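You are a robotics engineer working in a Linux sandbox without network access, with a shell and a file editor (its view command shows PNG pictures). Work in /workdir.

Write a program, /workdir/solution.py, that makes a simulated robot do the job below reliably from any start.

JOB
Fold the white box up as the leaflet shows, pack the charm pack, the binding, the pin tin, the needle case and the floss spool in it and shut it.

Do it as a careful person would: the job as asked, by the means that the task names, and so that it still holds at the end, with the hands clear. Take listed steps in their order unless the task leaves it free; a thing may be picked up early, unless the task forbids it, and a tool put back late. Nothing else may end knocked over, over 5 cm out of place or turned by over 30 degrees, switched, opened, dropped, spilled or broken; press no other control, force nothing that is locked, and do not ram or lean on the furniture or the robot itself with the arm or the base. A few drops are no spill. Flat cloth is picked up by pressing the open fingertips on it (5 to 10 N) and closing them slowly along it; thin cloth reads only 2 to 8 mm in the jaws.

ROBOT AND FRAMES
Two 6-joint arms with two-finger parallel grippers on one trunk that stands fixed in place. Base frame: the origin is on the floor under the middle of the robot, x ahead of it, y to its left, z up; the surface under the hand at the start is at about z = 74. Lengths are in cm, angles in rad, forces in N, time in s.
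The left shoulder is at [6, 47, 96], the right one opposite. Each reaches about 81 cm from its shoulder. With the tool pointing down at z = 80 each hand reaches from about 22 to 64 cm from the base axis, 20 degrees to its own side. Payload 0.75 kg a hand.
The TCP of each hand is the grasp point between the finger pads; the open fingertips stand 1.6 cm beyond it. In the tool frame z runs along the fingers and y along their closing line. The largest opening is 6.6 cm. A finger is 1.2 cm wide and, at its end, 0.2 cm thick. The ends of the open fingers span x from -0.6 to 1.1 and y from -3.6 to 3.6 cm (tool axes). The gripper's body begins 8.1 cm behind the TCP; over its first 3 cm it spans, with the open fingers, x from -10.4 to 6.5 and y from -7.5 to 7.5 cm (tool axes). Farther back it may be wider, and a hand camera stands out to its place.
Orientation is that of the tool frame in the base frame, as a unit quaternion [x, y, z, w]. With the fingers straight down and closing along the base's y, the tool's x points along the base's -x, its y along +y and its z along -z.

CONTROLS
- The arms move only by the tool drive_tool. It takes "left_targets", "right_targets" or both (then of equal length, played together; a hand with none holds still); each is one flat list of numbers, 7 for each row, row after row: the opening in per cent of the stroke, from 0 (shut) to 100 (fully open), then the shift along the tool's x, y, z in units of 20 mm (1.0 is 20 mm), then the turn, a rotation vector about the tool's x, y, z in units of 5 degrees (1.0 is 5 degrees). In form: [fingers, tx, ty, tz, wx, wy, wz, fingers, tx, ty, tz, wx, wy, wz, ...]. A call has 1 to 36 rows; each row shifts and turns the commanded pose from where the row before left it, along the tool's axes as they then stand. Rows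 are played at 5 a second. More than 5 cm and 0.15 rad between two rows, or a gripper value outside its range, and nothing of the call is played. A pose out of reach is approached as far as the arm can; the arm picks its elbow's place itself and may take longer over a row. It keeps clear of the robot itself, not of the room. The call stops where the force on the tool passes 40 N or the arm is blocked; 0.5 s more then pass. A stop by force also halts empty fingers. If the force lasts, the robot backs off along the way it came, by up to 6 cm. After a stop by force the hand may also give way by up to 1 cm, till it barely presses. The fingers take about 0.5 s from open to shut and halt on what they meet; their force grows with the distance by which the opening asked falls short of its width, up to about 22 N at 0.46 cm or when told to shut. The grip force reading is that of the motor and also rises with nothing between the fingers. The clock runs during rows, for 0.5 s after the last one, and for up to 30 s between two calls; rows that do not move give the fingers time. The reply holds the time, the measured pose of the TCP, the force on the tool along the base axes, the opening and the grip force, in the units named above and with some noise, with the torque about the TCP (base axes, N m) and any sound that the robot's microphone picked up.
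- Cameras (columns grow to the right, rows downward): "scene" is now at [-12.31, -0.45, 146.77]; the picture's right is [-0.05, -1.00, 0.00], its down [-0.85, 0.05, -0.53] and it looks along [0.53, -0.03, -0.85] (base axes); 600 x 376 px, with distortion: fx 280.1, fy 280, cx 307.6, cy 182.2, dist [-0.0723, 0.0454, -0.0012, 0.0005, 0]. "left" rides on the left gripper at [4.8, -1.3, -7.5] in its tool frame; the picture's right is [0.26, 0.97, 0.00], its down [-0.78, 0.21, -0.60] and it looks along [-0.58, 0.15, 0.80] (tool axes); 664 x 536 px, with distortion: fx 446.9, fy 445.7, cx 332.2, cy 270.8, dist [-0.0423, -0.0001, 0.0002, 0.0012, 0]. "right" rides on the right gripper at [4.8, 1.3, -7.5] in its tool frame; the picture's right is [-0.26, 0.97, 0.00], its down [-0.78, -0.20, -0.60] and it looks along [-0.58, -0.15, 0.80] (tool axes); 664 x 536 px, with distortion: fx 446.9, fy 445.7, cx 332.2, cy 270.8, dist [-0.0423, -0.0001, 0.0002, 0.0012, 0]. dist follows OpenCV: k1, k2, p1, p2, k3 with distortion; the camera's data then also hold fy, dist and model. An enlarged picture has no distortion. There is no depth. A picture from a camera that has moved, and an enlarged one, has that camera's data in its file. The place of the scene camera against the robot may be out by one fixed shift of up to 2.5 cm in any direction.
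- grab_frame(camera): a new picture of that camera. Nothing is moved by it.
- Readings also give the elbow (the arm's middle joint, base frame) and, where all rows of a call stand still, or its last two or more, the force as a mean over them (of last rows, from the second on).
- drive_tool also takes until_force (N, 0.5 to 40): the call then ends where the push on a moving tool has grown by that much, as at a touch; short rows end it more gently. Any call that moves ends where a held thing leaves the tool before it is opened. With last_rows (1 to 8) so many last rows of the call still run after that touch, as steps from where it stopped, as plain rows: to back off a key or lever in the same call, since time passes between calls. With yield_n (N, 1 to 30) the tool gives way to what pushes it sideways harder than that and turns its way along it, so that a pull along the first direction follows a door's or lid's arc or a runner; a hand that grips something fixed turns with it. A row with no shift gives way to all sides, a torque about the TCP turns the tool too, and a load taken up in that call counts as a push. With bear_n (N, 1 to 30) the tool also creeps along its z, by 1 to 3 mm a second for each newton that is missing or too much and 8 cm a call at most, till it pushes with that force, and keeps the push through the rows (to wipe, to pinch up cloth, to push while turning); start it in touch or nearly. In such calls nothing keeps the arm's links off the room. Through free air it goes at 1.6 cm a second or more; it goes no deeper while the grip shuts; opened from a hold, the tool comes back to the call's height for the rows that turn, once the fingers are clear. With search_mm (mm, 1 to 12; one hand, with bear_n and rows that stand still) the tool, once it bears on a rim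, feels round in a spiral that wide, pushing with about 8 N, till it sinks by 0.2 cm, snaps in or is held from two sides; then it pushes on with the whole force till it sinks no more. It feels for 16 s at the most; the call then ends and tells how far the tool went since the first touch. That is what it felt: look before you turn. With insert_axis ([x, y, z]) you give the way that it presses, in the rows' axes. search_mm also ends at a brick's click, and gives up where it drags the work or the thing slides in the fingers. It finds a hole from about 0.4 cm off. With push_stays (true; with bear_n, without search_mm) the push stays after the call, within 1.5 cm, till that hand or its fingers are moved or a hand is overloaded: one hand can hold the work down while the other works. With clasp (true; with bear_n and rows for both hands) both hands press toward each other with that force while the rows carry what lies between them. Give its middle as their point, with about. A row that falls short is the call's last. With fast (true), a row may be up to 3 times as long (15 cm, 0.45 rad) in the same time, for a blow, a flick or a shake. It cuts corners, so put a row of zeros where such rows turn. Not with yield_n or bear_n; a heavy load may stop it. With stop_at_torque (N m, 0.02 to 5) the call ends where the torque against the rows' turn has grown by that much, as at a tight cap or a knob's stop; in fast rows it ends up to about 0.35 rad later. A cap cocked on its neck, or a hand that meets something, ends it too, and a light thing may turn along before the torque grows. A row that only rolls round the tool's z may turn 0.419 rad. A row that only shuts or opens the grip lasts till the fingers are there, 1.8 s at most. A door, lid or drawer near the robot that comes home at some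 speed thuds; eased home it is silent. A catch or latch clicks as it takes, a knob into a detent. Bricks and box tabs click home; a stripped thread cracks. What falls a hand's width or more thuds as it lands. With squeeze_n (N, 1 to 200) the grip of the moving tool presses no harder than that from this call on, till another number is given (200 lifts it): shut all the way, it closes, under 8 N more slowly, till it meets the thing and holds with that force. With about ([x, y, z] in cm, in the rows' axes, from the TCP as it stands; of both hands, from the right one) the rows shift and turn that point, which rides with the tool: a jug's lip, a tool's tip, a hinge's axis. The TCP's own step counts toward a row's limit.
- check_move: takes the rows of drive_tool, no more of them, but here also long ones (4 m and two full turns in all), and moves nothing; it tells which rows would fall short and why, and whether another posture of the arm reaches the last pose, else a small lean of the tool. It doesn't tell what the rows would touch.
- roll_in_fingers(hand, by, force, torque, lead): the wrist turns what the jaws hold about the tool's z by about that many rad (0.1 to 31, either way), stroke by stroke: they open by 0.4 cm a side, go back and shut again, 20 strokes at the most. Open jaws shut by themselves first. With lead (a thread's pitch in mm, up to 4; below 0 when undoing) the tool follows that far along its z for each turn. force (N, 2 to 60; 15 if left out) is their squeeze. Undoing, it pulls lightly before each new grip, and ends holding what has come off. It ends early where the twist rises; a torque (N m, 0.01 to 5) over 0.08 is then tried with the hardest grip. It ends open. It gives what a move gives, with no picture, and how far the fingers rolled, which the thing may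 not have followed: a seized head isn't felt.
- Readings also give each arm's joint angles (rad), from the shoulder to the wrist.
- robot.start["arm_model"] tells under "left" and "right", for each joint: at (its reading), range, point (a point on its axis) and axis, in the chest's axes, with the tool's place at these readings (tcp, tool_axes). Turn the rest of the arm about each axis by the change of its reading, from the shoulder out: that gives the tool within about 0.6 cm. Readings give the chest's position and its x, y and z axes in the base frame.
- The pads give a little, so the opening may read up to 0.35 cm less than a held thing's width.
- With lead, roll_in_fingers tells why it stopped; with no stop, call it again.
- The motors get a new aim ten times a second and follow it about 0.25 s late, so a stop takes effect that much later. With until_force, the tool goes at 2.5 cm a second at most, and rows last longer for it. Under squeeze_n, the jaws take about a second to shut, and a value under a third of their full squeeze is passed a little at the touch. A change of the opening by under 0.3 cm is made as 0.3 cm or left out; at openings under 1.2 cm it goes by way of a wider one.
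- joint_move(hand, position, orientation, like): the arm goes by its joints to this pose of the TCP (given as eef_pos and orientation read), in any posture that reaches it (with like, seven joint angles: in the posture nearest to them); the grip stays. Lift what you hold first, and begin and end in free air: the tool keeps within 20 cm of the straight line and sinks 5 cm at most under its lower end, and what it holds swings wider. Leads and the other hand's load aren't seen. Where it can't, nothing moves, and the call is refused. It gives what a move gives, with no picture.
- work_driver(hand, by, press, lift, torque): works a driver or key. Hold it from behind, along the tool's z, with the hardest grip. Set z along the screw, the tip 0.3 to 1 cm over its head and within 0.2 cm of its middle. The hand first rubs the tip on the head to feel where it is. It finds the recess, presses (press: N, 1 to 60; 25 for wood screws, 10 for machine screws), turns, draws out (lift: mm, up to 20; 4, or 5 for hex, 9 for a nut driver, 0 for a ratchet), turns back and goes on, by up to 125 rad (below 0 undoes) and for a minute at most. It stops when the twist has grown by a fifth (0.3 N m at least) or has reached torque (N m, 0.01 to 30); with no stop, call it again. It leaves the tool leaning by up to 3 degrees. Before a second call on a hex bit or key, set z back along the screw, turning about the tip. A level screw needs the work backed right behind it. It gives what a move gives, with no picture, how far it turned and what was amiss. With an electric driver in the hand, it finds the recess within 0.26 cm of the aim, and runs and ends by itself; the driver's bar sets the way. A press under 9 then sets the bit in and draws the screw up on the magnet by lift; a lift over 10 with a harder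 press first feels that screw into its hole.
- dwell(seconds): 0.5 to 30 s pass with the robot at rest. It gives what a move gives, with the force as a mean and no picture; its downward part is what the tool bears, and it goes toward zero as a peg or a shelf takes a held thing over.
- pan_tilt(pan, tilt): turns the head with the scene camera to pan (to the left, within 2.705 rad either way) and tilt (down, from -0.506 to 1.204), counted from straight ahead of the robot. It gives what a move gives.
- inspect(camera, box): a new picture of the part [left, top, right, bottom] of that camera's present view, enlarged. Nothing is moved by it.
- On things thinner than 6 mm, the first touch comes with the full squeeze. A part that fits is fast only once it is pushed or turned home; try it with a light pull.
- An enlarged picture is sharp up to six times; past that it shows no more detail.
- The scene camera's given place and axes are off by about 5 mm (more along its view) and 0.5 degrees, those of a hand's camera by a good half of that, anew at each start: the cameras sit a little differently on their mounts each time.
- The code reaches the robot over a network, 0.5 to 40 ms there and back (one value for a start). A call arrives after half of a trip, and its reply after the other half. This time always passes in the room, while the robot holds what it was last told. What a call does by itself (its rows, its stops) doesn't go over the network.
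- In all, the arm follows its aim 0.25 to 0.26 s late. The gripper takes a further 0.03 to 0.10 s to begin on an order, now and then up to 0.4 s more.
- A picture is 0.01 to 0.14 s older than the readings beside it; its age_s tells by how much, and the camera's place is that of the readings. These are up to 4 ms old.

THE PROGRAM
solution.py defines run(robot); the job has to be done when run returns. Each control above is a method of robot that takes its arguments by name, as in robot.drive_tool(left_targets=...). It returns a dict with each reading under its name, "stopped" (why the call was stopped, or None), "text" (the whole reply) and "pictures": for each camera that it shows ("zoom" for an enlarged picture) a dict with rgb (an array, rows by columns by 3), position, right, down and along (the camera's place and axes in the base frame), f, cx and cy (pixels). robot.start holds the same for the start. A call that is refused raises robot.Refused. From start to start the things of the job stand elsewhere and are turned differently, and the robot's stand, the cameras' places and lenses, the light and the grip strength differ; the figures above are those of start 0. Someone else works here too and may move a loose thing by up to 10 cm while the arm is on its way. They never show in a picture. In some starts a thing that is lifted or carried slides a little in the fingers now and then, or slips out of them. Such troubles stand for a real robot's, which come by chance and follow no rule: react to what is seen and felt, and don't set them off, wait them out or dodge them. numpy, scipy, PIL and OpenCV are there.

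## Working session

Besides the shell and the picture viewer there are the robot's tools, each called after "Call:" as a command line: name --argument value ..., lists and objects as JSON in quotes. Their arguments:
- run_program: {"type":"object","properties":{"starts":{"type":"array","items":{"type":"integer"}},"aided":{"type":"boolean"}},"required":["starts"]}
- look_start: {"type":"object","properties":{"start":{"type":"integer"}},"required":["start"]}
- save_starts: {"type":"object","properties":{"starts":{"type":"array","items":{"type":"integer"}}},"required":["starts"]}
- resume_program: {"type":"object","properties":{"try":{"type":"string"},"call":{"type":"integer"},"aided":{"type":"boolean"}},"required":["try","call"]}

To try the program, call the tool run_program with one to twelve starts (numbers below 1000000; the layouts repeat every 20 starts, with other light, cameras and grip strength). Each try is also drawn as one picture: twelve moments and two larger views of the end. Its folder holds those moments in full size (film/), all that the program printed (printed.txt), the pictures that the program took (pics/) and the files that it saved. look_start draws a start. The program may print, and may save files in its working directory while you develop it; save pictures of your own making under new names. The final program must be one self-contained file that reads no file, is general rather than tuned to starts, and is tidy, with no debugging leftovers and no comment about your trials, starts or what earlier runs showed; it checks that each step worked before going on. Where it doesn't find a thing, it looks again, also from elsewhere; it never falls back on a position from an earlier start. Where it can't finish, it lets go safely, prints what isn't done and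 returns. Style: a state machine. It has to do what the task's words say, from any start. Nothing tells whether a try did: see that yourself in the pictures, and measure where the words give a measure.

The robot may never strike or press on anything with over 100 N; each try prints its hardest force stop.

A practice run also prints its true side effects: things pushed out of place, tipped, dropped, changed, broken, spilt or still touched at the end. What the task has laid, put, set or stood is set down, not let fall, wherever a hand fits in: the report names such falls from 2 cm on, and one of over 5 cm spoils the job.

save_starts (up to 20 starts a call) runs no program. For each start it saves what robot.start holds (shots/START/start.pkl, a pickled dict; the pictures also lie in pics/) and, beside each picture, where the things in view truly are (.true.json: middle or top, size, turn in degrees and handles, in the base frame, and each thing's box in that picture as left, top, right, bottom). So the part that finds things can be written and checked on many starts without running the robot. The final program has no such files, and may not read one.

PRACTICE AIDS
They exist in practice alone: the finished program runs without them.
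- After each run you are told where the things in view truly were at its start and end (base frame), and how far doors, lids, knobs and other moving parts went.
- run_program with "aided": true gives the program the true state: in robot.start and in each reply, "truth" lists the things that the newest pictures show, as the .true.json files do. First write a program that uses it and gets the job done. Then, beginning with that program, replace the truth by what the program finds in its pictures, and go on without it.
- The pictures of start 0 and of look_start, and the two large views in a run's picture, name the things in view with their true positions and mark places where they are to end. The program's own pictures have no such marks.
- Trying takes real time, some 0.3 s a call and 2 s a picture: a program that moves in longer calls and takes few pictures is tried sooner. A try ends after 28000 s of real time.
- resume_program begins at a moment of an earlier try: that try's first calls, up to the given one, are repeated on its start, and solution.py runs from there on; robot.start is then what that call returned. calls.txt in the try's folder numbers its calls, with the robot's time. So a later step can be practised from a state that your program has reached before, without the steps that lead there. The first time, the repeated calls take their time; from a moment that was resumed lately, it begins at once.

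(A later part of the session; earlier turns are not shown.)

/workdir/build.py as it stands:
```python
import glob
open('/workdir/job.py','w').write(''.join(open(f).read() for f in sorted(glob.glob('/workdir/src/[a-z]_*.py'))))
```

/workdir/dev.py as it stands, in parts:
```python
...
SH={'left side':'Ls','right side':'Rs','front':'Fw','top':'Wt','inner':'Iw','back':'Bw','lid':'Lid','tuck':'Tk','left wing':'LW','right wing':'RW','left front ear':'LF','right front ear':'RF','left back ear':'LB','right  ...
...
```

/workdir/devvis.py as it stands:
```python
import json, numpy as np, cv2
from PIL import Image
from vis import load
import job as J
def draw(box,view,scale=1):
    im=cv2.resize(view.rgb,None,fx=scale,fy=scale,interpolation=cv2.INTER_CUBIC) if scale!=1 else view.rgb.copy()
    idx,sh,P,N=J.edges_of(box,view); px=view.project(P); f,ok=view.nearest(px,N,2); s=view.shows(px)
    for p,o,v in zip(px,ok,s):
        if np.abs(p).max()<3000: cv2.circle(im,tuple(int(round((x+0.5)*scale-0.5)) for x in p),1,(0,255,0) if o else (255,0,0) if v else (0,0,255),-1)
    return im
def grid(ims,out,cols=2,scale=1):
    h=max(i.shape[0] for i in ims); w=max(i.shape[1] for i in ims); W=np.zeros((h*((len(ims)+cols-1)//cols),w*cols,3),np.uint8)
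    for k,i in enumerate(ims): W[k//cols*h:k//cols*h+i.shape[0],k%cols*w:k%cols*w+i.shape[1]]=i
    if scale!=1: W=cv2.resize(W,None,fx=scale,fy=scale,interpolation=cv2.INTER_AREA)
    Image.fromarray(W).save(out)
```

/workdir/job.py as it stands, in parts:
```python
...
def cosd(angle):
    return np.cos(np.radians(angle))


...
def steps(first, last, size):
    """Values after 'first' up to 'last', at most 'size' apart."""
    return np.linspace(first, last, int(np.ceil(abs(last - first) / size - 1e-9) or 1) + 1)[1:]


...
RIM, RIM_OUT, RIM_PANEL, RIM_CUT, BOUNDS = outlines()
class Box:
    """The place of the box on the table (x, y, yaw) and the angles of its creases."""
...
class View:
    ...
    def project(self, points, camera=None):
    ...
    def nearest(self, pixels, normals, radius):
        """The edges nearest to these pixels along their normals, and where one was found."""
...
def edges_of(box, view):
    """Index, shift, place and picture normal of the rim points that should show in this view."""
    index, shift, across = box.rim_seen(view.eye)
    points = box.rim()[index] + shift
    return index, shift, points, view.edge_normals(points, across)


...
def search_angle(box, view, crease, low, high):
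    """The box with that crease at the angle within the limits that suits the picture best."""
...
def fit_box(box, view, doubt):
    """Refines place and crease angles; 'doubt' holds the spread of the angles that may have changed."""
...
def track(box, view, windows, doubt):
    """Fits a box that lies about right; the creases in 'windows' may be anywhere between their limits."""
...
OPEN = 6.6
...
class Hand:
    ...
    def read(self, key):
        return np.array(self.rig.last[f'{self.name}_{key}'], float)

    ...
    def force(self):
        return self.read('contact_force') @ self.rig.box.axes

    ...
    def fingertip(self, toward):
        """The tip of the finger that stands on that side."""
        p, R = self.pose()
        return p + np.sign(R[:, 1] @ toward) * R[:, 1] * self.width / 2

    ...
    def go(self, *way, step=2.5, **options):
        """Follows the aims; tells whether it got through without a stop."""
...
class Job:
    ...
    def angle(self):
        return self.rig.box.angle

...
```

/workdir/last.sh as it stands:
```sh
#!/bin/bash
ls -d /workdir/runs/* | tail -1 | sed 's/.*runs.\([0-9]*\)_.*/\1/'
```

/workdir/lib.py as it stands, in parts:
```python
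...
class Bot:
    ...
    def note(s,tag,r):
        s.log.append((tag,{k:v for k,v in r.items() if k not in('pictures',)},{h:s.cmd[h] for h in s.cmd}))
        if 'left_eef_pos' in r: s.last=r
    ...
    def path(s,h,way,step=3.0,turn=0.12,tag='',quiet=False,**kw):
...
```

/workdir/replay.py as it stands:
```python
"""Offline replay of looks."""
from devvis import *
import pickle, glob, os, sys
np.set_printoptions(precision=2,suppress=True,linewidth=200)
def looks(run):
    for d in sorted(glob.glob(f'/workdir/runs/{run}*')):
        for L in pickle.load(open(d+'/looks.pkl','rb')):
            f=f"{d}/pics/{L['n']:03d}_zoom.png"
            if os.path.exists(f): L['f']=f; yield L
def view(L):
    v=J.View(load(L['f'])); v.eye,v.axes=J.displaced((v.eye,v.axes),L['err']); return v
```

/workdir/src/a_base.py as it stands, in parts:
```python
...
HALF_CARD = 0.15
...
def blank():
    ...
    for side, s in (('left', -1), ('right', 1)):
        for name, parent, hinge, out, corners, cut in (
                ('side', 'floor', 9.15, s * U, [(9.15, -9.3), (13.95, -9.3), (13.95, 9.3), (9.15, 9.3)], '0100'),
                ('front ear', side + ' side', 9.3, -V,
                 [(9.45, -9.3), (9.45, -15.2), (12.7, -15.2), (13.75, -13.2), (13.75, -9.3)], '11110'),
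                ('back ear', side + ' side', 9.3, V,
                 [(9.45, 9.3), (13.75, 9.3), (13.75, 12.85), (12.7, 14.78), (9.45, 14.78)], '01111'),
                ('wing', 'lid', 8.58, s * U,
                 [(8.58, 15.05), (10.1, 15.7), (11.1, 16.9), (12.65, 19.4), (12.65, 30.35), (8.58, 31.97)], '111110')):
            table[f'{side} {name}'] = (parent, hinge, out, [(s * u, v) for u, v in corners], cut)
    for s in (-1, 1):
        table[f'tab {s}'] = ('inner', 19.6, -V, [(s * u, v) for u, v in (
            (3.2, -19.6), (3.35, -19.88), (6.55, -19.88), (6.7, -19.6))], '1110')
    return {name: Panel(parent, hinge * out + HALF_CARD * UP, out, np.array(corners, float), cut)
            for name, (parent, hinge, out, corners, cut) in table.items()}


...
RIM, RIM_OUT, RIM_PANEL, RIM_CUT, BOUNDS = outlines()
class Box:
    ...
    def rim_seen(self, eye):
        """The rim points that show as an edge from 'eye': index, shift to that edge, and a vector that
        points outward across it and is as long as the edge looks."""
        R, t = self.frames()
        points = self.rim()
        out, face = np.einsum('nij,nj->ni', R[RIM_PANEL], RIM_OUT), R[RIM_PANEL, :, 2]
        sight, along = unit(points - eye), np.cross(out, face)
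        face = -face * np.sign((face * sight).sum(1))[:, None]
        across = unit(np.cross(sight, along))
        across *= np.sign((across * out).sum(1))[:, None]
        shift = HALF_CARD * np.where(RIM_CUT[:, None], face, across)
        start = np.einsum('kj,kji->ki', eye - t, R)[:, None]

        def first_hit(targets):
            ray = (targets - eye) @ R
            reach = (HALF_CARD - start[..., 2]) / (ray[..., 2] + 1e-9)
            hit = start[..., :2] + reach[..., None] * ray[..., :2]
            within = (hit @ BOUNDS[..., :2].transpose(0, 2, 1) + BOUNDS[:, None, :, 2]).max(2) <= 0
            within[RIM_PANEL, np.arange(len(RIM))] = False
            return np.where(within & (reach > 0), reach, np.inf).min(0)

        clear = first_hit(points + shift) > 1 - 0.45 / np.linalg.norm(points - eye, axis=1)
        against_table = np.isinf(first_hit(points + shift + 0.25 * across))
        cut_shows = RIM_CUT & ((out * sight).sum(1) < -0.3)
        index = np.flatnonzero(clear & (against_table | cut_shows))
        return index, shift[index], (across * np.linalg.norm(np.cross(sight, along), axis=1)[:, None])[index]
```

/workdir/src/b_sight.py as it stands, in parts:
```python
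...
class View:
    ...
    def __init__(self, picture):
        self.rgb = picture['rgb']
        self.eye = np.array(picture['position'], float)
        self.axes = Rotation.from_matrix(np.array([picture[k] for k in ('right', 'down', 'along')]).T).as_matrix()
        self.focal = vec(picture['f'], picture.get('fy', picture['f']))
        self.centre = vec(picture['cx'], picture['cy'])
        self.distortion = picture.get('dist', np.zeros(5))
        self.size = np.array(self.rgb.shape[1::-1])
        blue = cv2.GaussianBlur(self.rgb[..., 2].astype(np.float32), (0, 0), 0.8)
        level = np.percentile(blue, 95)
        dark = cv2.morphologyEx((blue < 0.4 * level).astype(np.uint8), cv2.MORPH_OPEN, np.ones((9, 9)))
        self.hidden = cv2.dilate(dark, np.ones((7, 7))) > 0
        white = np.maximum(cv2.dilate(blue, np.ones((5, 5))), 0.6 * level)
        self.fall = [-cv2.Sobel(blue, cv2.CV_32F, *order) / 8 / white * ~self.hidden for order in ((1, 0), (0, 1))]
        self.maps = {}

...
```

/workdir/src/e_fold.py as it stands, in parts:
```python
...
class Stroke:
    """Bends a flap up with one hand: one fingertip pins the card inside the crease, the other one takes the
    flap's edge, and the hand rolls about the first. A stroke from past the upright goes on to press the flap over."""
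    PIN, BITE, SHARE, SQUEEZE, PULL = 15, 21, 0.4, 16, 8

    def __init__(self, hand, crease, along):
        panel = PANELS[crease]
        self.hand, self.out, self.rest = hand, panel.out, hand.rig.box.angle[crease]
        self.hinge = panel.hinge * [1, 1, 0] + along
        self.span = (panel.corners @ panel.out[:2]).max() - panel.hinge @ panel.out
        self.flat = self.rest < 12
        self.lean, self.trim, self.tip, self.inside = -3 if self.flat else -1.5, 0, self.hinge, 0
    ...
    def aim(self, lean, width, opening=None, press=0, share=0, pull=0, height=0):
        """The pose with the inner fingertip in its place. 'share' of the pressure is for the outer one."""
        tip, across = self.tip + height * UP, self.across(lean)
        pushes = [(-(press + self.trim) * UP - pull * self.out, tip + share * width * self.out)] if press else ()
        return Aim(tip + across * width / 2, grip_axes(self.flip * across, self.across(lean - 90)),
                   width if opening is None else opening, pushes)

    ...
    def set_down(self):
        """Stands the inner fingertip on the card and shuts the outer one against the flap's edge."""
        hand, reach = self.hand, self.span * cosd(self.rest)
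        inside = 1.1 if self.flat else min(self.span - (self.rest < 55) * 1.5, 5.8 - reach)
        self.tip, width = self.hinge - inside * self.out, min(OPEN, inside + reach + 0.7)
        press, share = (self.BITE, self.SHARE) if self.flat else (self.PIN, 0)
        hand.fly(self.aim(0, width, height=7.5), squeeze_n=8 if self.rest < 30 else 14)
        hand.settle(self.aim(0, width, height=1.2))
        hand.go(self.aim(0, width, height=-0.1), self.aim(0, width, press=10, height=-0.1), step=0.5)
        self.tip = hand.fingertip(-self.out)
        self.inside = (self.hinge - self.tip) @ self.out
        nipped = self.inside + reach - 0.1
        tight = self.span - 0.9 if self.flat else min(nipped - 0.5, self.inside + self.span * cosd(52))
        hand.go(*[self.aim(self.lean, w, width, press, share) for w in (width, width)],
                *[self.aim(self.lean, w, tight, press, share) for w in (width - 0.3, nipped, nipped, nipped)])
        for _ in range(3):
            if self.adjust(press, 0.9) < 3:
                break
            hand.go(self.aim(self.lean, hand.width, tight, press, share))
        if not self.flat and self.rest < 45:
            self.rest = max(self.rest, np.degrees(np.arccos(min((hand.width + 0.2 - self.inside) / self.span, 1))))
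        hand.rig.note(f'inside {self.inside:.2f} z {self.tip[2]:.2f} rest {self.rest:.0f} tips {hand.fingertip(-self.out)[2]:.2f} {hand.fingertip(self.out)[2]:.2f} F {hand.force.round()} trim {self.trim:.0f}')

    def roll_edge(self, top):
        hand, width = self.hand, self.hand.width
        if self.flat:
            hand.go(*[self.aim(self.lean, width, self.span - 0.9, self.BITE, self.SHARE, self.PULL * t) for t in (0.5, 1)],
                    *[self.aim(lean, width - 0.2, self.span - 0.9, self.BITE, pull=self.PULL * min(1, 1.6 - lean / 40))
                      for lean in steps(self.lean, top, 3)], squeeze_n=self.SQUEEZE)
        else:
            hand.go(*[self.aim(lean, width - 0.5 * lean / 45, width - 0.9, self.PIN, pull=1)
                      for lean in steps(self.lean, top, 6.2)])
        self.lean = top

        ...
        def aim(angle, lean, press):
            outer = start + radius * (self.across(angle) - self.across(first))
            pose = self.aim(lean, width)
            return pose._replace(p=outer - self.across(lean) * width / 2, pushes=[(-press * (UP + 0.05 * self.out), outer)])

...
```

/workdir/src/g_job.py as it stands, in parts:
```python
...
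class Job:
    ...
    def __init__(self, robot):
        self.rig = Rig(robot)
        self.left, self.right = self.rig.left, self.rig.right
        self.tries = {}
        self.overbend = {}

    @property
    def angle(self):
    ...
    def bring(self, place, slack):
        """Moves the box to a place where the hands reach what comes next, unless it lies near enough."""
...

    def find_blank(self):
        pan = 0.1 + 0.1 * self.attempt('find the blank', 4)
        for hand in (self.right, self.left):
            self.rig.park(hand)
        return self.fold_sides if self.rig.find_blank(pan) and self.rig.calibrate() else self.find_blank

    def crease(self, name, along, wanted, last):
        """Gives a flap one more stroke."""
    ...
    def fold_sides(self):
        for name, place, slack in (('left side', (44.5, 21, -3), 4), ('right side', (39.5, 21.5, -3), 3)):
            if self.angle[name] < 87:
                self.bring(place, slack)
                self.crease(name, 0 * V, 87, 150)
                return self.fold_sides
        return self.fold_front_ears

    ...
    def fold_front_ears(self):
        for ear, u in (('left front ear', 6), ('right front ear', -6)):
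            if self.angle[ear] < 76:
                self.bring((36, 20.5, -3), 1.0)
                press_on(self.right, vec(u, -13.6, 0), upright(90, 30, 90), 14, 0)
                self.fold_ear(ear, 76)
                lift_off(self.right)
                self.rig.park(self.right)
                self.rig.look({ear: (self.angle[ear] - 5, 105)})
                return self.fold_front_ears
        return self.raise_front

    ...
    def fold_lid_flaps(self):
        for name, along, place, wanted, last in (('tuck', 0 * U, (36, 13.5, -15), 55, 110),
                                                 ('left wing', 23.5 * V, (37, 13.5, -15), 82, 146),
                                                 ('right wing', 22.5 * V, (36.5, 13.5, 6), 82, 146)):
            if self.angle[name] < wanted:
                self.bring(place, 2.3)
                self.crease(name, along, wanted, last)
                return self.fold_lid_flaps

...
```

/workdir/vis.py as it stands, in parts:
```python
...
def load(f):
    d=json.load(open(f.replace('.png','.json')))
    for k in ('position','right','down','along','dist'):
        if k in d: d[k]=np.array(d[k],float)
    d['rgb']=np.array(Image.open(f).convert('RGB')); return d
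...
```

```bash
cd /workdir; python3 - <<'EOF'
s=open('src/e_fold.py').read()
s=s.replace("PIN, BITE, SHARE, SQUEEZE, PULL = 15, 21, 0.4, 16, 8","PIN, BITE = 15, 21")
s=s.replace("(self.BITE, self.SHARE) if self.flat","(self.BITE, 0.4) if self.flat")
a=s.index("            hand.go(*[self.aim(self.lean, width, self.span - 0.9, self.BITE, self.SHARE, self.PULL * t)"); b=s.index("        else:\n            hand.go(*[self.aim(lean, width - 0.5")
s=s[:a]+'''            hand.go(*[self.aim(self.lean, width, self.span - 0.9, self.BITE, 0.4, pull) for pull in (3.5, 7)],
                    *[self.aim(lean, width - 0.2, self.span - 0.9, np.interp(lean, [24, top], [self.BITE, 14]),
                               pull=np.interp(lean, [20, top], [7, 3])) for lean in steps(self.lean, top, 3)], squeeze_n=16)
'''+s[b:]
s=s.replace("""        hand.rig.note(f'inside {self.inside:.2f} z {self.tip[2]:.2f} rest {self.rest:.0f} tips {hand.fingertip(-self.out)[2]:.2f} {hand.fingertip(self.out)[2]:.2f} F {hand.force.round()} trim {self.trim:.0f}')\n""","")
open('src/e_fold.py','w').write(s)
s=open('replay.py').read()
s=s.replace('''        for L in pickle.load(open(d+'/looks.pkl','rb')):
            f=f"{d}/pics/{L['n']:03d}_zoom.png"
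''','''        if not os.path.exists(d+'/looks.pkl'): continue
        Z=sorted(glob.glob(d+'/pics/*_zoom.png'),key=lambda f:int(os.path.basename(f).split('_')[0])); C=[int(l.split()[0]) for l in open(d+'/calls.txt') if 'inspect' in l]
        for L in pickle.load(open(d+'/looks.pkl','rb')):
            k=L['zooms'] if 'zooms' in L else sum(c<=L['n'] for c in C)
            if k>len(Z): continue
            f=Z[k-1]
''')
open('replay.py','w').write(s)
EOF
python3 build.py; cat > t.py <<'EOF'
from replay import *
Ls=list(looks('061_start1')); print(len(Ls))
ims=[]
for L in [Ls[0],Ls[6],Ls[13],Ls[-1]]:
    v=view(L); b=J.Box(L['seen'][0],L['ang']); b=J.fit_box(b,v,{})
    idx,sh,P,N=J.edges_of(b,v); px=v.project(P); f,ok=v.nearest(px,N,3); r=((f-px)*N).sum(1)*np.linalg.norm(P-v.eye,axis=1)/v.focal[0]
    print(L['n'],(b.place-L['place']).round(2),{k:round(a) for k,a in L['ang'].items() if abs(a)>2})
    names=list(J.PANELS); out=''
    for k in np.unique(J.RIM_PANEL[idx]):
        for o in np.unique(J.RIM_OUT[idx][J.RIM_PANEL[idx]==k].round(1),axis=0):
            m=ok&(J.RIM_PANEL[idx]==k)&(np.abs(J.RIM_OUT[idx]-o).max(1)<0.06)
            if m.sum()>3: out+=f'{names[k]}{o[:2].tolist()}:{np.median(r[m]):.2f} '
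    print(out); ims.append(draw(b,v,1.5))
grid(ims[1:4:2],'v/a.png',2)
EOF
python3 t.py
```

```text
27
33 [ 0.09  0.42 -0.22] {}
front[-1.0, -0.0]:0.02 inner[-1.0, -0.1]:0.02 inner[0.0, -1.0]:-0.00 inner[1.0, -0.1]:-0.00 back[-1.0, -0.0]:0.00 tuck[-1.0, 0.3]:0.04 tuck[0.0, 1.0]:-0.00 tuck[1.0, 0.3]:0.01 left side[-1.0, 0.0]:-0.02 left front ear[-1.0, 0.0]:-0.00 left front ear[-0.9, -0.5]:0.01 left front ear[-0.0, -1.0]:-0.03 left back ear[-1.0, 0.0]:-0.01 left back ear[-0.9, 0.5]:-0.01 left back ear[-0.0, 1.0]:0.02 left wing[-1.0, 0.0]:0.01 left wing[-0.8, -0.5]:0.12 left wing[-0.4, 0.9]:-0.01 right side[1.0, -0.0]:-0.02 right front ear[-1.0, -0.0]:-0.07 right front ear[0.0, -1.0]:-0.01 right front ear[0.9, -0.5]:0.02 right front ear[1.0, -0.0]:-0.01 right back ear[-1.0, -0.0]:-0.02 right back ear[0.0, 1.0]:0.02 right back ear[0.9, 0.5]:-0.00 right back ear[1.0, -0.0]:-0.03 right wing[0.4, 0.9]:0.01 right wing[0.8, -0.5]:0.12 right wing[1.0, -0.0]:0.01 tab -1[-0.0, -1.0]:0.00 tab 1[0.0, -1.0]:0.02 
141 [ 0.13 -0.36 -0.28] {'left side': 85}
floor[-1.0, -0.0]:-0.14 front[-1.0, -0.0]:-0.01 inner[-1.0, -0.1]:0.02 inner[0.0, -1.0]:0.01 inner[1.0, -0.1]:0.01 back[-1.0, -0.0]:-0.01 tuck[-1.0, 0.3]:0.02 tuck[0.0, 1.0]:0.02 tuck[1.0, 0.3]:0.04 left side[-1.0, 0.0]:-0.03 left side[1.0, 0.0]:-0.15 left front ear[-1.0, 0.0]:-0.03 left front ear[-0.9, -0.5]:-0.02 left front ear[1.0, 0.0]:-0.02 left back ear[-1.0, 0.0]:-0.03 left back ear[-0.9, 0.5]:-0.02 left back ear[1.0, 0.0]:-0.09 left wing[-1.0, 0.0]:0.01 left wing[-0.8, -0.5]:0.12 left wing[-0.4, 0.9]:0.00 right side[1.0, -0.0]:-0.00 right front ear[-1.0, -0.0]:-0.07 right front ear[0.0, -1.0]:-0.00 right front ear[0.9, -0.5]:0.04 right front ear[1.0, -0.0]:0.01 right back ear[-1.0, -0.0]:-0.03 right back ear[0.0, 1.0]:0.03 right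 back ear[0.9, 0.5]:0.01 right back ear[1.0, -0.0]:-0.01 right wing[0.4, 0.9]:0.04 right wing[0.8, -0.5]:0.12 right wing[1.0, -0.0]:0.02 tab -1[-0.0, -1.0]:0.01 tab 1[0.0, -1.0]:0.02 
261 [ 0.19 -0.35 -0.26] {'left front ear': -41, 'left side': 90, 'left back ear': -41}
floor[-1.0, -0.0]:-0.18 front[-1.0, -0.0]:0.01 inner[-1.0, -0.1]:-0.01 inner[0.0, -1.0]:0.01 inner[1.0, -0.1]:0.03 tuck[-1.0, 0.3]:0.04 tuck[0.0, 1.0]:0.03 tuck[1.0, 0.3]:0.03 left side[-1.0, 0.0]:-0.03 left side[1.0, 0.0]:-0.17 left front ear[-1.0, 0.0]:-0.06 left front ear[-0.9, -0.5]:-0.04 left front ear[-0.0, -1.0]:-0.05 left front ear[1.0, 0.0]:-0.06 left back ear[-1.0, 0.0]:-0.06 left back ear[-0.9, 0.5]:-0.01 left wing[-1.0, 0.0]:0.00 left wing[-0.8, -0.5]:0.12 left wing[-0.4, 0.9]:0.00 right side[1.0, -0.0]:-0.01 right front ear[-1.0, -0.0]:-0.08 right front ear[0.0, -1.0]:0.00 right front ear[0.9, -0.5]:0.04 right front ear[1.0, -0.0]:0.02 right back ear[-1.0, -0.0]:-0.03 right back ear[0.0, 1.0]:0.02 right back ear[0.9, 0.5]:0.01 right back ear[1.0, -0.0]:-0.02 right wing[0.4, 0.9]:0.04 right wing[0.8, -0.5]:0.12 right wing[1.0, -0.0]:0.02 tab -1[-0.0, -1.0]:0.02 tab 1[0.0, -1.0]:0.03 
423 [ 0.12 -0.38 -0.43] {'left front ear': -40, 'left side': 91, 'left back ear': -41, 'right side': 45}
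floor[-1.0, -0.0]:-0.21 front[-1.0, -0.0]:0.01 inner[-1.0, -0.1]:-0.02 inner[0.0, -1.0]:-0.01 inner[1.0, -0.1]:0.04 tuck[-1.0, 0.3]:0.02 tuck[0.0, 1.0]:-0.01 tuck[1.0, 0.3]:0.01 left side[-1.0, 0.0]:-0.01 left side[1.0, 0.0]:-0.20 left front ear[-1.0, 0.0]:-0.06 left front ear[-0.9, -0.5]:-0.06 left front ear[-0.0, -1.0]:-0.06 left front ear[1.0, 0.0]:-0.04 left back ear[-1.0, 0.0]:-0.03 left back ear[-0.9, 0.5]:0.02 left wing[-1.0, 0.0]:-0.00 left wing[-0.8, -0.5]:0.11 left wing[-0.4, 0.9]:-0.02 right side[1.0, -0.0]:-0.02 right front ear[0.0, -1.0]:-0.01 right front ear[0.9, -0.5]:0.02 right front ear[1.0, -0.0]:0.00 right back ear[-1.0, -0.0]:-0.07 right back ear[0.0, 1.0]:0.04 right back ear[0.9, 0.5]:0.01 right back ear[1.0, -0.0]:-0.03 right wing[0.4, 0.9]:0.01 right wing[0.8, -0.5]:0.13 right wing[1.0, -0.0]:0.01 tab -1[-0.0, -1.0]:0.00 tab 1[0.0, -1.0]:0.02 
```

View /workdir/v/a.png

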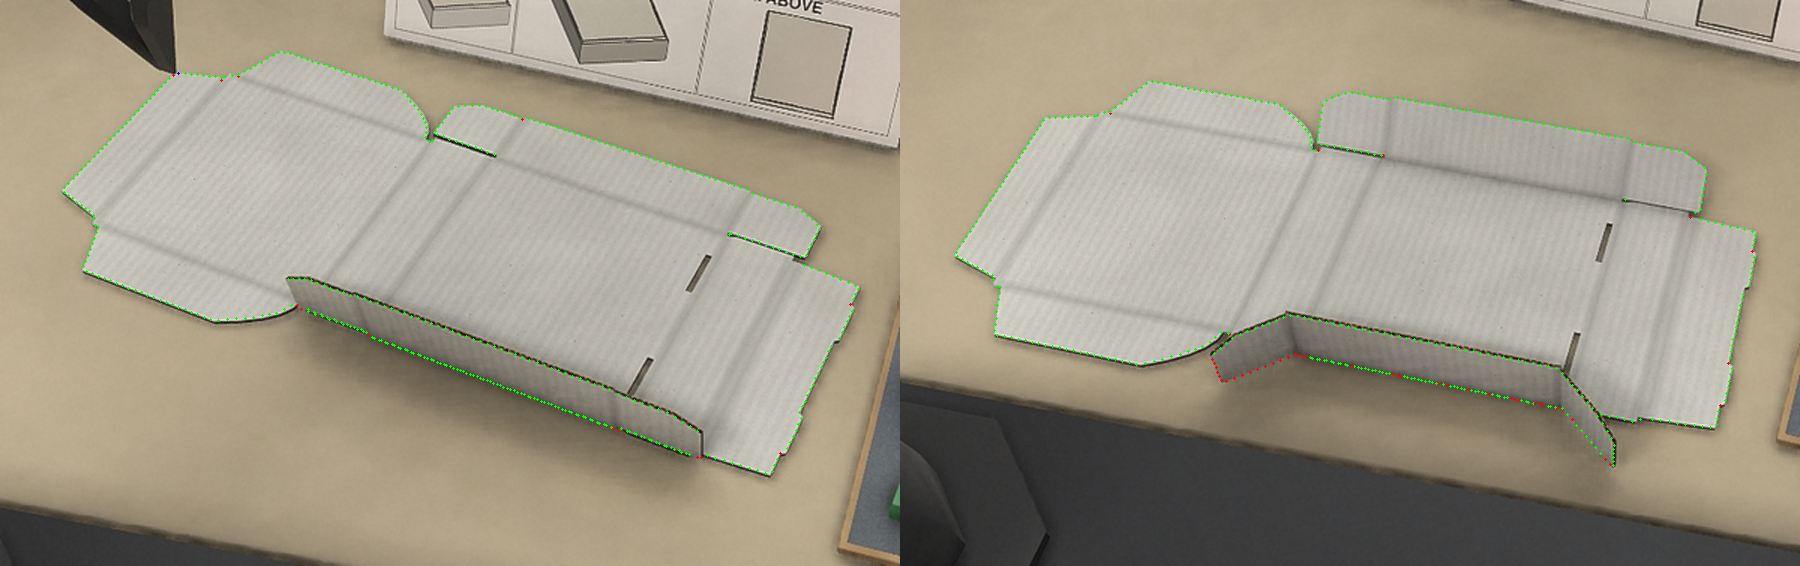

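```bash
cd /workdir; python3 - <<'EOF'
s=open('src/a_base.py').read()
s=s.replace("shift = HALF_CARD * np.where(RIM_CUT[:, None], face, across)","shift = HALF_CARD * RIM_CUT[:, None] * face")
s=s.replace("(11.1, 16.9), (12.65, 19.4)","(11.2, 16.85), (12.65, 19.2)")
open('src/a_base.py','w').write(s)
EOF
python3 build.py; cat > t.py <<'EOF'
from replay import *
import dev
for run in sys.argv[1:]:
  out=''
  for L in looks(run):
    W=dict(L['args'][0]) if L['args'] else {}
    if not W: continue
    v=view(L); box=J.Box(L['seen'][0],{**{k:L['ang'].get(k,0) for k in L['worked']},**{c:np.mean(w) for c,w in W.items()}})
    doubt={c:8 if c in W else 2 for c in sorted(L['worked'])}
    b=J.track(box,v,W,doubt)
    out+=' '.join(f"{dev.SH[k]}{L['ang'][k]:.0f}({b.angle[k]-L['ang'][k]:+.0f})" for k in W if 'ear' not in k)+f" x{(b.place-L['place'])[0]:.2f}; "
  print(run,out)
EOF
python3 t.py 061_start1 061_start3 071 070
```

```text
061_start1 Ls0(+0) x0.21; Ls0(+0) x0.22; Ls16(-1) x0.23; Ls30(+29) x0.21; Ls70(-1) x0.19; Ls85(-1) x0.14; Ls88(-1) x0.21; Ls91(-1) x0.13; Rs0(-1) x0.17; Ls96(-1) x0.15; Rs0(-0) x0.18; Rs0(-0) x0.22; Rs3(-1) x0.21; Rs4(-1) x0.18; Rs7(-1) x0.20; Rs18(-1) x0.22; Rs28(-2) x0.16; Rs38(-4) x0.24; Rs41(+3) x0.23; Rs43(+5) x0.21; Rs45(+5) x0.17; 
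061_start3 Ls1(-0) x0.40; Ls15(-1) x0.40; Ls30(-1) x0.45; Ls41(-1) x0.37; Ls70(-1) x0.41; Ls80(-2) x0.43; Ls88(-1) x0.41; Ls95(-2) x0.45; Rs0(-1) x0.47; Ls95(-1) x0.42; Rs0(-1) x0.43; Ls98(-1) x0.40; Rs3(-1) x0.43; Ls98(-1) x0.43; Rs5(-1) x0.40; Ls98(-2) x0.44; Rs18(-2) x0.42; Rs29(-3) x0.44; Rs37(-7) x0.42; Rs40(+10) x0.44; Rs42(+7) x0.45; Rs44(+7) x0.50; Rs45(+8) x0.41; Rs46(+7) x0.44; 
071 Rs6(-6) x1.34; Rs20(-14) x1.30; Ls13(-12) x-1.50; Ls28(-15) x-0.11; Iw10(-10) x-1.58; Tk4(-5) x-2.83; Tk12(-1) x-0.71; LW15(-16) x-1.39; RW14(-13) x1.47; RW30(-17) x-0.12; 
070 Rs6(-6) x0.48; Ls6(-6) x-2.29; Iw10(-10) x-1.29; Tk8(-9) x-0.96; LW17(-17) x-1.79; RW12(-11) x0.34; 
```

```bash
cd /workdir; python3 show.py 071; ls runs/071_start1/pics | grep png | tr '\n' ' '; grep -c inspect runs/071_start1/calls.txt; head -2 runs/071_start1/calls.txt; cat > t2.py <<'EOF'
from replay import *
L=[L for L in looks('061_start1') if abs(L['ang'].get('left side',0)-30)<1][0]; v=view(L); W=dict(L['args'][0]); print(W)
b=J.Box(L['seen'][0],{'left side':np.mean(W['left side'])})
for i in range(2):
    b=J.fit_box(b,v,{'left side':30}); print(b.place,b.angle['left side'])
    b=J.search_angle(b,v,'left side',*W['left side']); print(b.angle['left side'])
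grid([draw(b,v,1.5)[200:,200:],draw(J.Box(L['seen'][0],L['ang']),v,1.5)[200:,200:]],'v/a.png')
EOF
python3 t2.py
```

```text
##### 071_start1
mv E0.2,-0.3,-0.1 [inside 1.18 z 0.19 rest 0 tips 0.19 -0.05 F [ 8. -3. 23.] trim 8] Rs6(-1) E0.2,-0.3,-0.0 [RESULT right side: w 5.96 g 7.1 -> w 3.56 angle 6.1 F [-10.   6.  36.] rest 6.1] [inside 1.00 z 0.17 rest 6 tips 0.19 -0.04 F [ 6. -2. 23.] trim 4] Rs20(-1)^49 E0.2,-0.4,-0.4 [RESULT right side: w 5.66 g 7.3 -> w 4.44 angle 49.4 F [ 1.  4. 32.] rest 19.9] [inside 1.18 z 0.22 rest 0 tips 0.23 -0.05 F [-7.  5. 25.] trim -2] Ls13(-1)^39 E0.2,-0.3,-0.1 [RESULT left side: w 6.14 g 6.2 -> w 4.44 angle 38.6 F [-7.  1. 27.] rest 13.0] [inside 1.01 z 0.21 rest 13 tips 0.20 0.14 F [-8.  7. 16.] trim -5] Ls28(-1)^63 E0.2,-0.4,-0.2 [RESULT left side: w 5.57 g 6.5 -> w 4.99 angle 62.8 F [-13.   3.  24.] rest 27.8] [inside 1.22 z 0.14 rest -0 tips 0.12 -0.12 F [-0.  0. 23.] trim 7] Iw10(-1)^32 E0.2,-0.4,-0.2 [RESULT inner: w 5.68 g 7.4 -> w 4.92 angle 32.5 F [-0. -6. 36.] rest 10.0] [inside 0.97 z 0.26 rest 0 tips 0.25 0.05 F [-1. -3. 23.] trim 11] !107F !108F Tk5(+0) E0.2,-0.3,-0.2 [RESULT tuck: w 5.2 g 7.0 -> w 5.63 angle 4.5 F [-2. -1.  5.] rest 4.5] [inside 1.04 z 0.23 rest 4 tips 0.25 0.03 F [-4. -1. 24.] trim 4] !118F Tk12(+1) E0.2,-0.3,-0.2 [RESULT tuck: w 5.24 g 6.9 -> w 4.09 angle 12.4 F [ 3. -0.  0.] rest 12.4] [inside 1.14 z 0.25 rest 0 tips 0.27 0.04 F [-5. -2. 22.] trim -7] LW15(-2)^42 E0.2,-0.4,0.2 [RESULT left wing: w 5.22 g 6.9 -> w 3.73 angle 41.5 F [-9. -1. 19.] rest 15.3] [inside 1.27 z 0.23 rest 1 tips 0.21 -0.01 F [-3.  2. 24.] trim 6] RW14(-1) E0.2,-0.3,-0.1 [RESULT right wing: w 5.31 g 7.0 -> w 2.88 angle 13.7 F [ 8.  5. 19.] rest 13.6] [inside 1.89 z 0.22 rest 14 tips 0.24 0.15 F [-4.  1. 18.] trim 3] RW30(-2)^65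 E0.2,-0.4,-0.6 [RESULT right wing: w 5.84 g 7.6 -> w 4.99 angle 65.1 F [4. 1. 9.] rest 29.8]
041_zoom.png 052_zoom.png 066_zoom.png 080_zoom.png 094_zoom.png 107_zoom.png 121_zoom.png 136_zoom.png 149_zoom.png 163_zoom.png 176_zoom.png 188_zoom.png 15
1 1.8 s drive_tool
2 3.5 s drive_tool
{'left side': (np.float64(9.128277021492613), np.float64(60.128277021492615))}
[ 45.61  20.76 -11.9 ] 30.199440250963395
57.69645883967443
[ 45.61  20.75 -11.88] 59.082819572517785
57.69645883967443
```

View /workdir/v/a.png

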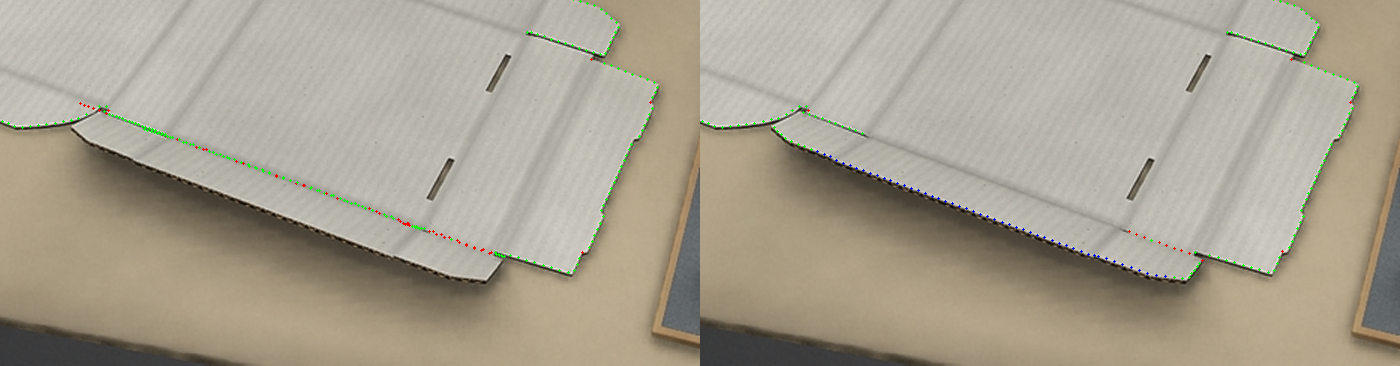

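```bash
cd /workdir; python3 - <<'EOF'
s=open('src/b_sight.py').read()
s=s.replace("""        blue = cv2.GaussianBlur(self.rgb[..., 2].astype(np.float32), (0, 0), 0.8)
        level = np.percentile(blue, 95)
        dark = cv2.morphologyEx((blue < 0.4 * level).astype(np.uint8), cv2.MORPH_OPEN, np.ones((9, 9)))
""","""        red, _, blue = cv2.split(cv2.GaussianBlur(self.rgb.astype(np.float32), (0, 0), 0.8))
        level = np.percentile(blue, 95)
        dark = cv2.morphologyEx((red < 0.38 * np.percentile(red, 95)).astype(np.uint8), cv2.MORPH_OPEN, np.ones((9, 9)))
""")
open('src/b_sight.py','w').write(s)
s=open('replay.py').read()
s=s.replace("            if k>len(Z): continue","            k+=not os.path.exists(d+'/pics/000_scene.png')\n            if k>len(Z): continue")
open('replay.py','w').write(s)
EOF
python3 build.py; python3 t.py 061_start1 061_start3 071 070
```

```text
061_start1 Ls0(+0) x0.21; Ls0(+0) x0.22; Ls16(-1) x0.23; Ls30(-1) x0.20; Ls70(-0) x0.15; Ls85(-1) x0.14; Ls88(-1) x0.21; Ls91(-1) x0.13; Rs0(-1) x0.17; Ls96(-1) x0.15; Rs0(-0) x0.18; Rs0(-0) x0.22; Rs3(-1) x0.20; Rs4(-1) x0.18; Rs7(-1) x0.20; Rs18(-1) x0.22; Rs28(-2) x0.16; Rs38(-4) x0.24; Rs41(+3) x0.23; Rs43(+5) x0.21; Rs45(+5) x0.17; 
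061_start3 Ls1(-0) x0.40; Ls15(-1) x0.39; Ls30(-1) x0.44; Ls41(-1) x0.37; Ls70(-1) x0.40; Ls80(-2) x0.43; Ls88(-1) x0.40; Ls95(-1) x0.45; Rs0(-1) x0.48; Ls95(-1) x0.42; Rs0(-1) x0.42; Ls98(-1) x0.40; Rs3(-1) x0.43; Ls98(-1) x0.43; Rs5(-1) x0.40; Ls98(-2) x0.44; Rs18(-2) x0.42; Rs29(-3) x0.45; Rs37(-7) x0.42; Rs40(+10) x0.44; Rs42(+8) x0.45; Rs44(+7) x0.50; Rs45(+8) x0.41; Rs46(+8) x0.45; 
071 Rs6(-1) x0.20; Rs20(-1) x0.21; Ls13(-1) x0.18; Ls28(-1) x0.22; Iw10(-1) x0.16; Tk4(+0) x0.21; Tk12(+1) x0.19; LW15(-2) x0.18; RW14(-0) x0.18; RW30(-1) x0.18; 
070 Rs6(-1) x-0.48; Ls6(-0) x-0.49; Iw10(-3) x-0.55; Tk8(-0) x-0.49; LW17(-2) x-0.55; RW12(-0) x-0.54; 
```

```bash
cd /workdir; python3 - <<'EOF'
s=open('src/e_fold.py').read()
s=s.replace("""        inside = 1.1 if self.flat else min(self.span - (self.rest < 55) * 1.5, 5.8 - reach)
        self.tip, width = self.hinge - inside * self.out, min(OPEN, inside + reach + 0.7)
""","""        room = self.span * cosd(self.rest - 8 * (30 < self.rest < 58))
        inside = 1.1 if self.flat else min(self.span - (self.rest < 55) * 1.5, 5.9 - room)
        self.tip, width = self.hinge - inside * self.out, min(OPEN, inside + room + 0.7)
""")
open('src/e_fold.py','w').write(s)
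s=open('src/g_job.py').read()
s=s.replace("        self.overbend = {}\n","        self.overbend = {}\n        self.folded = set()\n")
s=s.replace('''    def find_blank(self):''','''    def stands(self, crease, wanted):
        """Whether that crease has been seen to stay at the wanted angle."""
        if self.angle[crease] >= wanted:
            self.folded.add(crease)
        return crease in self.folded

    def find_blank(self):''')
s=s.replace("            if self.angle[name] < 87:\n                self.bring(place, slack)\n                self.crease(name, 0 * V, 87, 150)","            if not self.stands(name, 86):\n                self.bring(place, slack)\n                self.crease(name, 0 * V, 86, 151)")
s=s.replace("if self.angle[ear] < 76:","if not self.stands(ear, 76):")
s=s.replace("if self.angle[name] < wanted:","if not self.stands(name, wanted):")
open('src/g_job.py','w').write(s)
EOF
python3 build.py; cat > solution.py <<'EOF'
import sys; sys.path.insert(0,'/workdir')
import dev
def run(robot): dev.run(robot,until='fold_back_ears')
EOF
```

```text
(no output)
```

Call:
run_program --starts '[1,3]' --aided true

```text
start 1: the program ran to its end; ended at 575 s after 336 calls; force stops 1, the hardest at 40 N; side effects: none; picture: runs/072_start1/film.png
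truly, at the start (base frame, cm): white box middle [42.2, 22.7, 74.1], turned -7.0 degrees; charm pack middle [52.3, -8.2, 75.7], turned -91.0 degrees; white box inside top [42.3, 22.9, 74.3], turned -7.0 degrees; binding middle [46.7, -15.3, 75.9], turned -95.0 degrees; pin tin middle [42.4, -6.9, 75.7], turned -95.0 degrees; needle case middle [33.3, -7.7, 75.6], turned -101.0 degrees; floss spool middle [37.2, -15.0, 76.0], turned -95.0 degrees; kit box parts board middle [43.0, -11.0, 74.4], turned -95.0 degrees; white box left front ear middle [29.3, 11.9, 74.1], turned to -0.0 degrees (shut 90.0, open 0.0); white box left side middle [30.8, 24.1, 74.1], turned to 0.0 degrees (shut 90.0, open 0.0); white box front wall middle [40.8, 10.7, 74.1], turned to -0.0 degrees (shut 90.0, open 0.0); white box wall top middle [40.5, 8.0, 74.1], turned to -0.0 degrees (shut 90.0, open 0.0); white box inner wall middle [40.2, 5.3, 74.1], turned to 0.0 degrees (shut 90.0, open 0.0); white box left back ear middle [32.2, 36.0, 74.1], turned to 0.0 degrees (shut 90.0, open 0.0); white box right front ear middle [52.3, 9.2, 74.1], turned to -0.0 degrees (shut 90.0, open 0.0); white box right side middle [53.7, 21.3, 74.1], turned to 0.0 degrees (shut 90.0, open 0.0)
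truly, at the end (base frame, cm): white box middle [33.8, 12.9, 74.2], turned -3.0 degrees; charm pack middle [52.3, -8.2, 75.7], turned -91.0 degrees; white box inside top [33.8, 13.1, 74.3], turned -3.0 degrees; binding middle [46.7, -15.3, 75.9], turned -95.0 degrees; pin tin middle [42.4, -6.9, 75.7], turned -95.0 degrees; needle case middle [33.3, -7.7, 75.6], turned -101.0 degrees; floss spool middle [37.2, -15.0, 76.0], turned -95.0 degrees; white box right back ear middle [43.8, 24.5, 76.5], turned to -5.5 degrees (shut 90.0, open 0.0); white box lid middle [34.8, 36.5, 74.1], turned to 0.0 degrees (shut 90.0, open 0.0); white box left back ear middle [24.1, 25.2, 76.6], turned to -22.5 degrees (shut 90.0, open 0.0); white box back wall middle [34.3, 25.0, 74.1], turned to -0.0 degrees (shut 90.0, open 0.0); white box right lid wing middle [45.4, 36.4, 74.2], turned to 0.4 degrees (shut 90.0, open 0.0); white box left lid wing middle [24.3, 37.3, 74.2], turned to 0.2 degrees (shut 90.0, open 0.0); kit box parts board middle [43.0, -11.0, 74.4], turned -95.0 degrees; white box lid flap middle [35.3, 47.6, 74.2], turned to 0.0 degrees (shut 90.0, open 0.0); white box right side middle [43.0, 12.5, 76.6], turned to 88.8 degrees (shut 90.0, open 0.0)
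truly, parts that move: white box left front ear turns from 90 (shut) to 0 (open) degrees: -0 at the start, -44.6 to 148.9 on the way, 89.6 at the end; white box left side turns from 90 (shut) to 0 (open) degrees: 0 at the start, 0 to 152.2 on the way, 90.2 at the end; white box front wall turns from 90 (shut) to 0 (open) degrees: -0 at the start, -7.5 to 90.7 on the way, 89.5 at the end; white box wall top turns from 90 (shut) to 0 (open) degrees: -0 at the start, -0.2 to 98.1 on the way, 79.4 at the end; white box inner wall turns from 90 (shut) to 0 (open) degrees: 0 at the start, -0.1 to 109.4 on the way, 99.6 at the end; white box left back ear turns from 90 (shut) to 0 (open) degrees: 0 at the start, -45.1 to 0.1 on the way, -22.5 at the end; white box right front ear turns from 90 (shut) to 0 (open) degrees: -0 at the start, -16.2 to 148.7 on the way, 89.6 at the end; white box right side turns from 90 (shut) to 0 (open) degrees: 0 at the start, 0 to 143.4 on the way, 88.8 at the end
fold_back_ears 336 [33.8 12.9 -3. ] LF=90 Ls=90 Fw=90 Wt=79 Iw=100 LB=-22 RF=90 Rs=89 RB=-6

start 3: the program ran to its end; ended at 701 s after 421 calls; force stops 3, the hardest at 41 N; side effects: none; picture: runs/072_start3/film.png
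truly, at the start (base frame, cm): white box middle [41.9, 22.9, 74.1], turned 24.0 degrees; charm pack middle [52.8, -8.3, 75.7], turned -83.0 degrees; white box inside top [41.8, 23.0, 74.3], turned 24.0 degrees; binding middle [48.2, -16.0, 75.9], turned -87.0 degrees; pin tin middle [42.8, -8.3, 75.7], turned -87.0 degrees; needle case middle [33.9, -10.2, 75.6], turned -93.0 degrees; floss spool middle [38.7, -17.0, 76.0], turned -87.0 degrees; white box left side middle [31.3, 18.3, 74.1], turned to 0.0 degrees (shut 90.0, open 0.0); kit box parts board middle [44.0, -12.2, 74.4], turned -87.0 degrees; white box front wall middle [46.7, 11.8, 74.1], turned to -0.0 degrees (shut 90.0, open 0.0); white box left front ear middle [36.2, 7.1, 74.1], turned to -0.0 degrees (shut 90.0, open 0.0); white box left back ear middle [26.5, 29.3, 74.1], turned to 0.0 degrees (shut 90.0, open 0.0); white box back wall middle [37.1, 34.0, 74.1], turned to -0.0 degrees (shut 90.0, open 0.0); white box wall top middle [47.8, 9.3, 74.1], turned to -0.0 degrees (shut 90.0, open 0.0); white box right side middle [52.5, 27.5, 74.1], turned to 0.0 degrees (shut 90.0, open 0.0); white box inner wall middle [48.9, 6.8, 74.1], turned to 0.0 degrees (shut 90.0, open 0.0)
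truly, at the end (base frame, cm): white box middle [33.0, 12.0, 74.2], turned -4.0 degrees; charm pack middle [52.8, -8.3, 75.7], turned -83.0 degrees; white box inside top [33.0, 12.2, 74.3], turned -4.0 degrees; binding middle [48.2, -16.0, 75.9], turned -87.0 degrees; pin tin middle [42.8, -8.3, 75.7], turned -87.0 degrees; needle case middle [33.9, -10.2, 75.6], turned -93.0 degrees; floss spool middle [38.7, -17.0, 76.0], turned -87.0 degrees; white box right back ear middle [44.5, 22.7, 76.5], turned to -35.2 degrees (shut 90.0, open 0.0); white box lid middle [34.8, 35.6, 74.1], turned to 0.0 degrees (shut 90.0, open 0.0); white box left back ear middle [23.6, 24.6, 76.6], turned to -24.4 degrees (shut 90.0, open 0.0); white box back wall middle [33.9, 24.1, 74.1], turned to -0.0 degrees (shut 90.0, open 0.0); white box right lid wing middle [45.3, 35.1, 74.2], turned to 0.2 degrees (shut 90.0, open 0.0); white box left lid wing middle [24.2, 36.7, 74.2], turned to 0.2 degrees (shut 90.0, open 0.0); white box lid flap middle [35.6, 46.7, 74.2], turned to 0.0 degrees (shut 90.0, open 0.0); kit box parts board middle [44.0, -12.2, 74.4], turned -87.0 degrees; white box right side middle [42.1, 11.3, 76.6], turned to 90.0 degrees (shut 90.0, open 0.0)
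truly, parts that move: white box left side turns from 90 (shut) to 0 (open) degrees: 0 at the start, 0 to 152.8 on the way, 90.2 at the end; white box front wall turns from 90 (shut) to 0 (open) degrees: -0 at the start, -2 to 90.6 on the way, 89.5 at the end; white box left front ear turns from 90 (shut) to 0 (open) degrees: -0 at the start, -47.2 to 145.7 on the way, 89.6 at the end; white box left back ear turns from 90 (shut) to 0 (open) degrees: 0 at the start, -47.7 to 0.5 on the way, -24.4 at the end; white box back wall turns from 90 (shut) to 0 (open) degrees: -0 at the start, -0.5 to 0.6 on the way, -0 at the end; white box wall top turns from 90 (shut) to 0 (open) degrees: -0 at the start, -0.2 to 98 on the way, 79.3 at the end; white box right side turns from 90 (shut) to 0 (open) degrees: 0 at the start, 0 to 159.7 on the way, 90 at the end; white box inner wall turns from 90 (shut) to 0 (open) degrees: 0 at the start, -0.1 to 109.4 on the way, 99.7 at the end
fold_back_ears 421 [33. 12. -4.] Ls=90 Fw=90 LF=90 LB=-24 Wt=79 Rs=90 Iw=100 RB=-35 RF=90
```

```bash
cd /workdir; sed -i 's/if max(abs(e\[0\]),abs(e\[1\]),abs(e\[2\])\/4)>0.3: out+=f. E{e\[0\]:.1f},{e\[1\]:.1f},{e\[2\]:.1f}./if max(abs(e[0]-e0[0]),abs(e[1]-e0[1]),abs(e[2]-e0[2])\/4)>0.25: out+=f" E{e[0]:.1f},{e[1]:.1f},{e[2]:.1f}"; e0=e/; s/out=..; state=None;/out=""; e0=(0,0,0); state=None;/' show.py; python3 show.py $(./last.sh)
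```

```text
##### 072_start1
find_blank: @0 E0.1,0.4,-0.2
fold_sides: @34 Ls14(-1)^41 E0.2,-0.4,-0.0 @44 Ls31(-1)^68 @55 !66F Ls34(-1)^68 @70 Ls81(-1)^136 @86 [bent 159 first 146 radius 3.1] LB-23(+0)^-2 LF-23(+0)^-2 Ls91(-1)^152 @111 mv Rs11(-1) @129 Rs24(-2)^55 @142 Rs36(-5)^76 @153 Rs72(+2)^125 @172 mv [bent 152 first 145 radius 2.9] RB-6(+0) RF-6(+0) Rs86(+1)^143 @208
fold_front_ears: @208 mv LF88(+1)^149 @237 RF87(+1)^148 @260
raise_front: @260 Iw12(+0)^36 @271 mv Fw50(+1)^90 @298
lock_front: @298 mv click, click Fw90(+0) Iw100(+0)^109 Rs89(+0)
== END fold_back_ears 336
##### 072_start3
find_blank: @0 E-0.6,0.8,0.3
fold_sides: @34 !42F Ls5(-1) E0.4,0.2,0.6 @47 !53F @58 Ls17(-1)^45 @68 Ls31(-1)^67 @80 Ls69(-1)^136 @95 [bent 170 first 146 radius 2.6] Ls82(-2)^140 @119 mv [bent 160 first 146 radius 3.2] LB-25(-1)^-3 LF-24(+0)^-3 Ls91(-1)^153 @151 mv Rs13(-1) @173 Rs24(-3)^57 @185 mv Rs37(-7)^78 @206 Rs77(+2)^131 @220 [bent 170 first 147 radius 3.2] @250 mv [bent 165 first 146 radius 3.0] RB-36(+0)^-4 RF-35(+0)^-4 Rs94(+1)^159 @284
fold_front_ears: @284 mv Rs90(+2) LF86(-1)^145 Ls86(-1) @312 RF85(+1)^148 Rs84(+2) @334
raise_front: @334 mv Rs90(+1) !350F Iw12(-2)^38 @354 mv Fw50(+0)^90 Iw15(+2)^27 @381
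lock_front: @381 mv click, click Fw89(+1) Iw100(+0)^109 LF89(-3) Ls90(+0)
== END fold_back_ears 421
```

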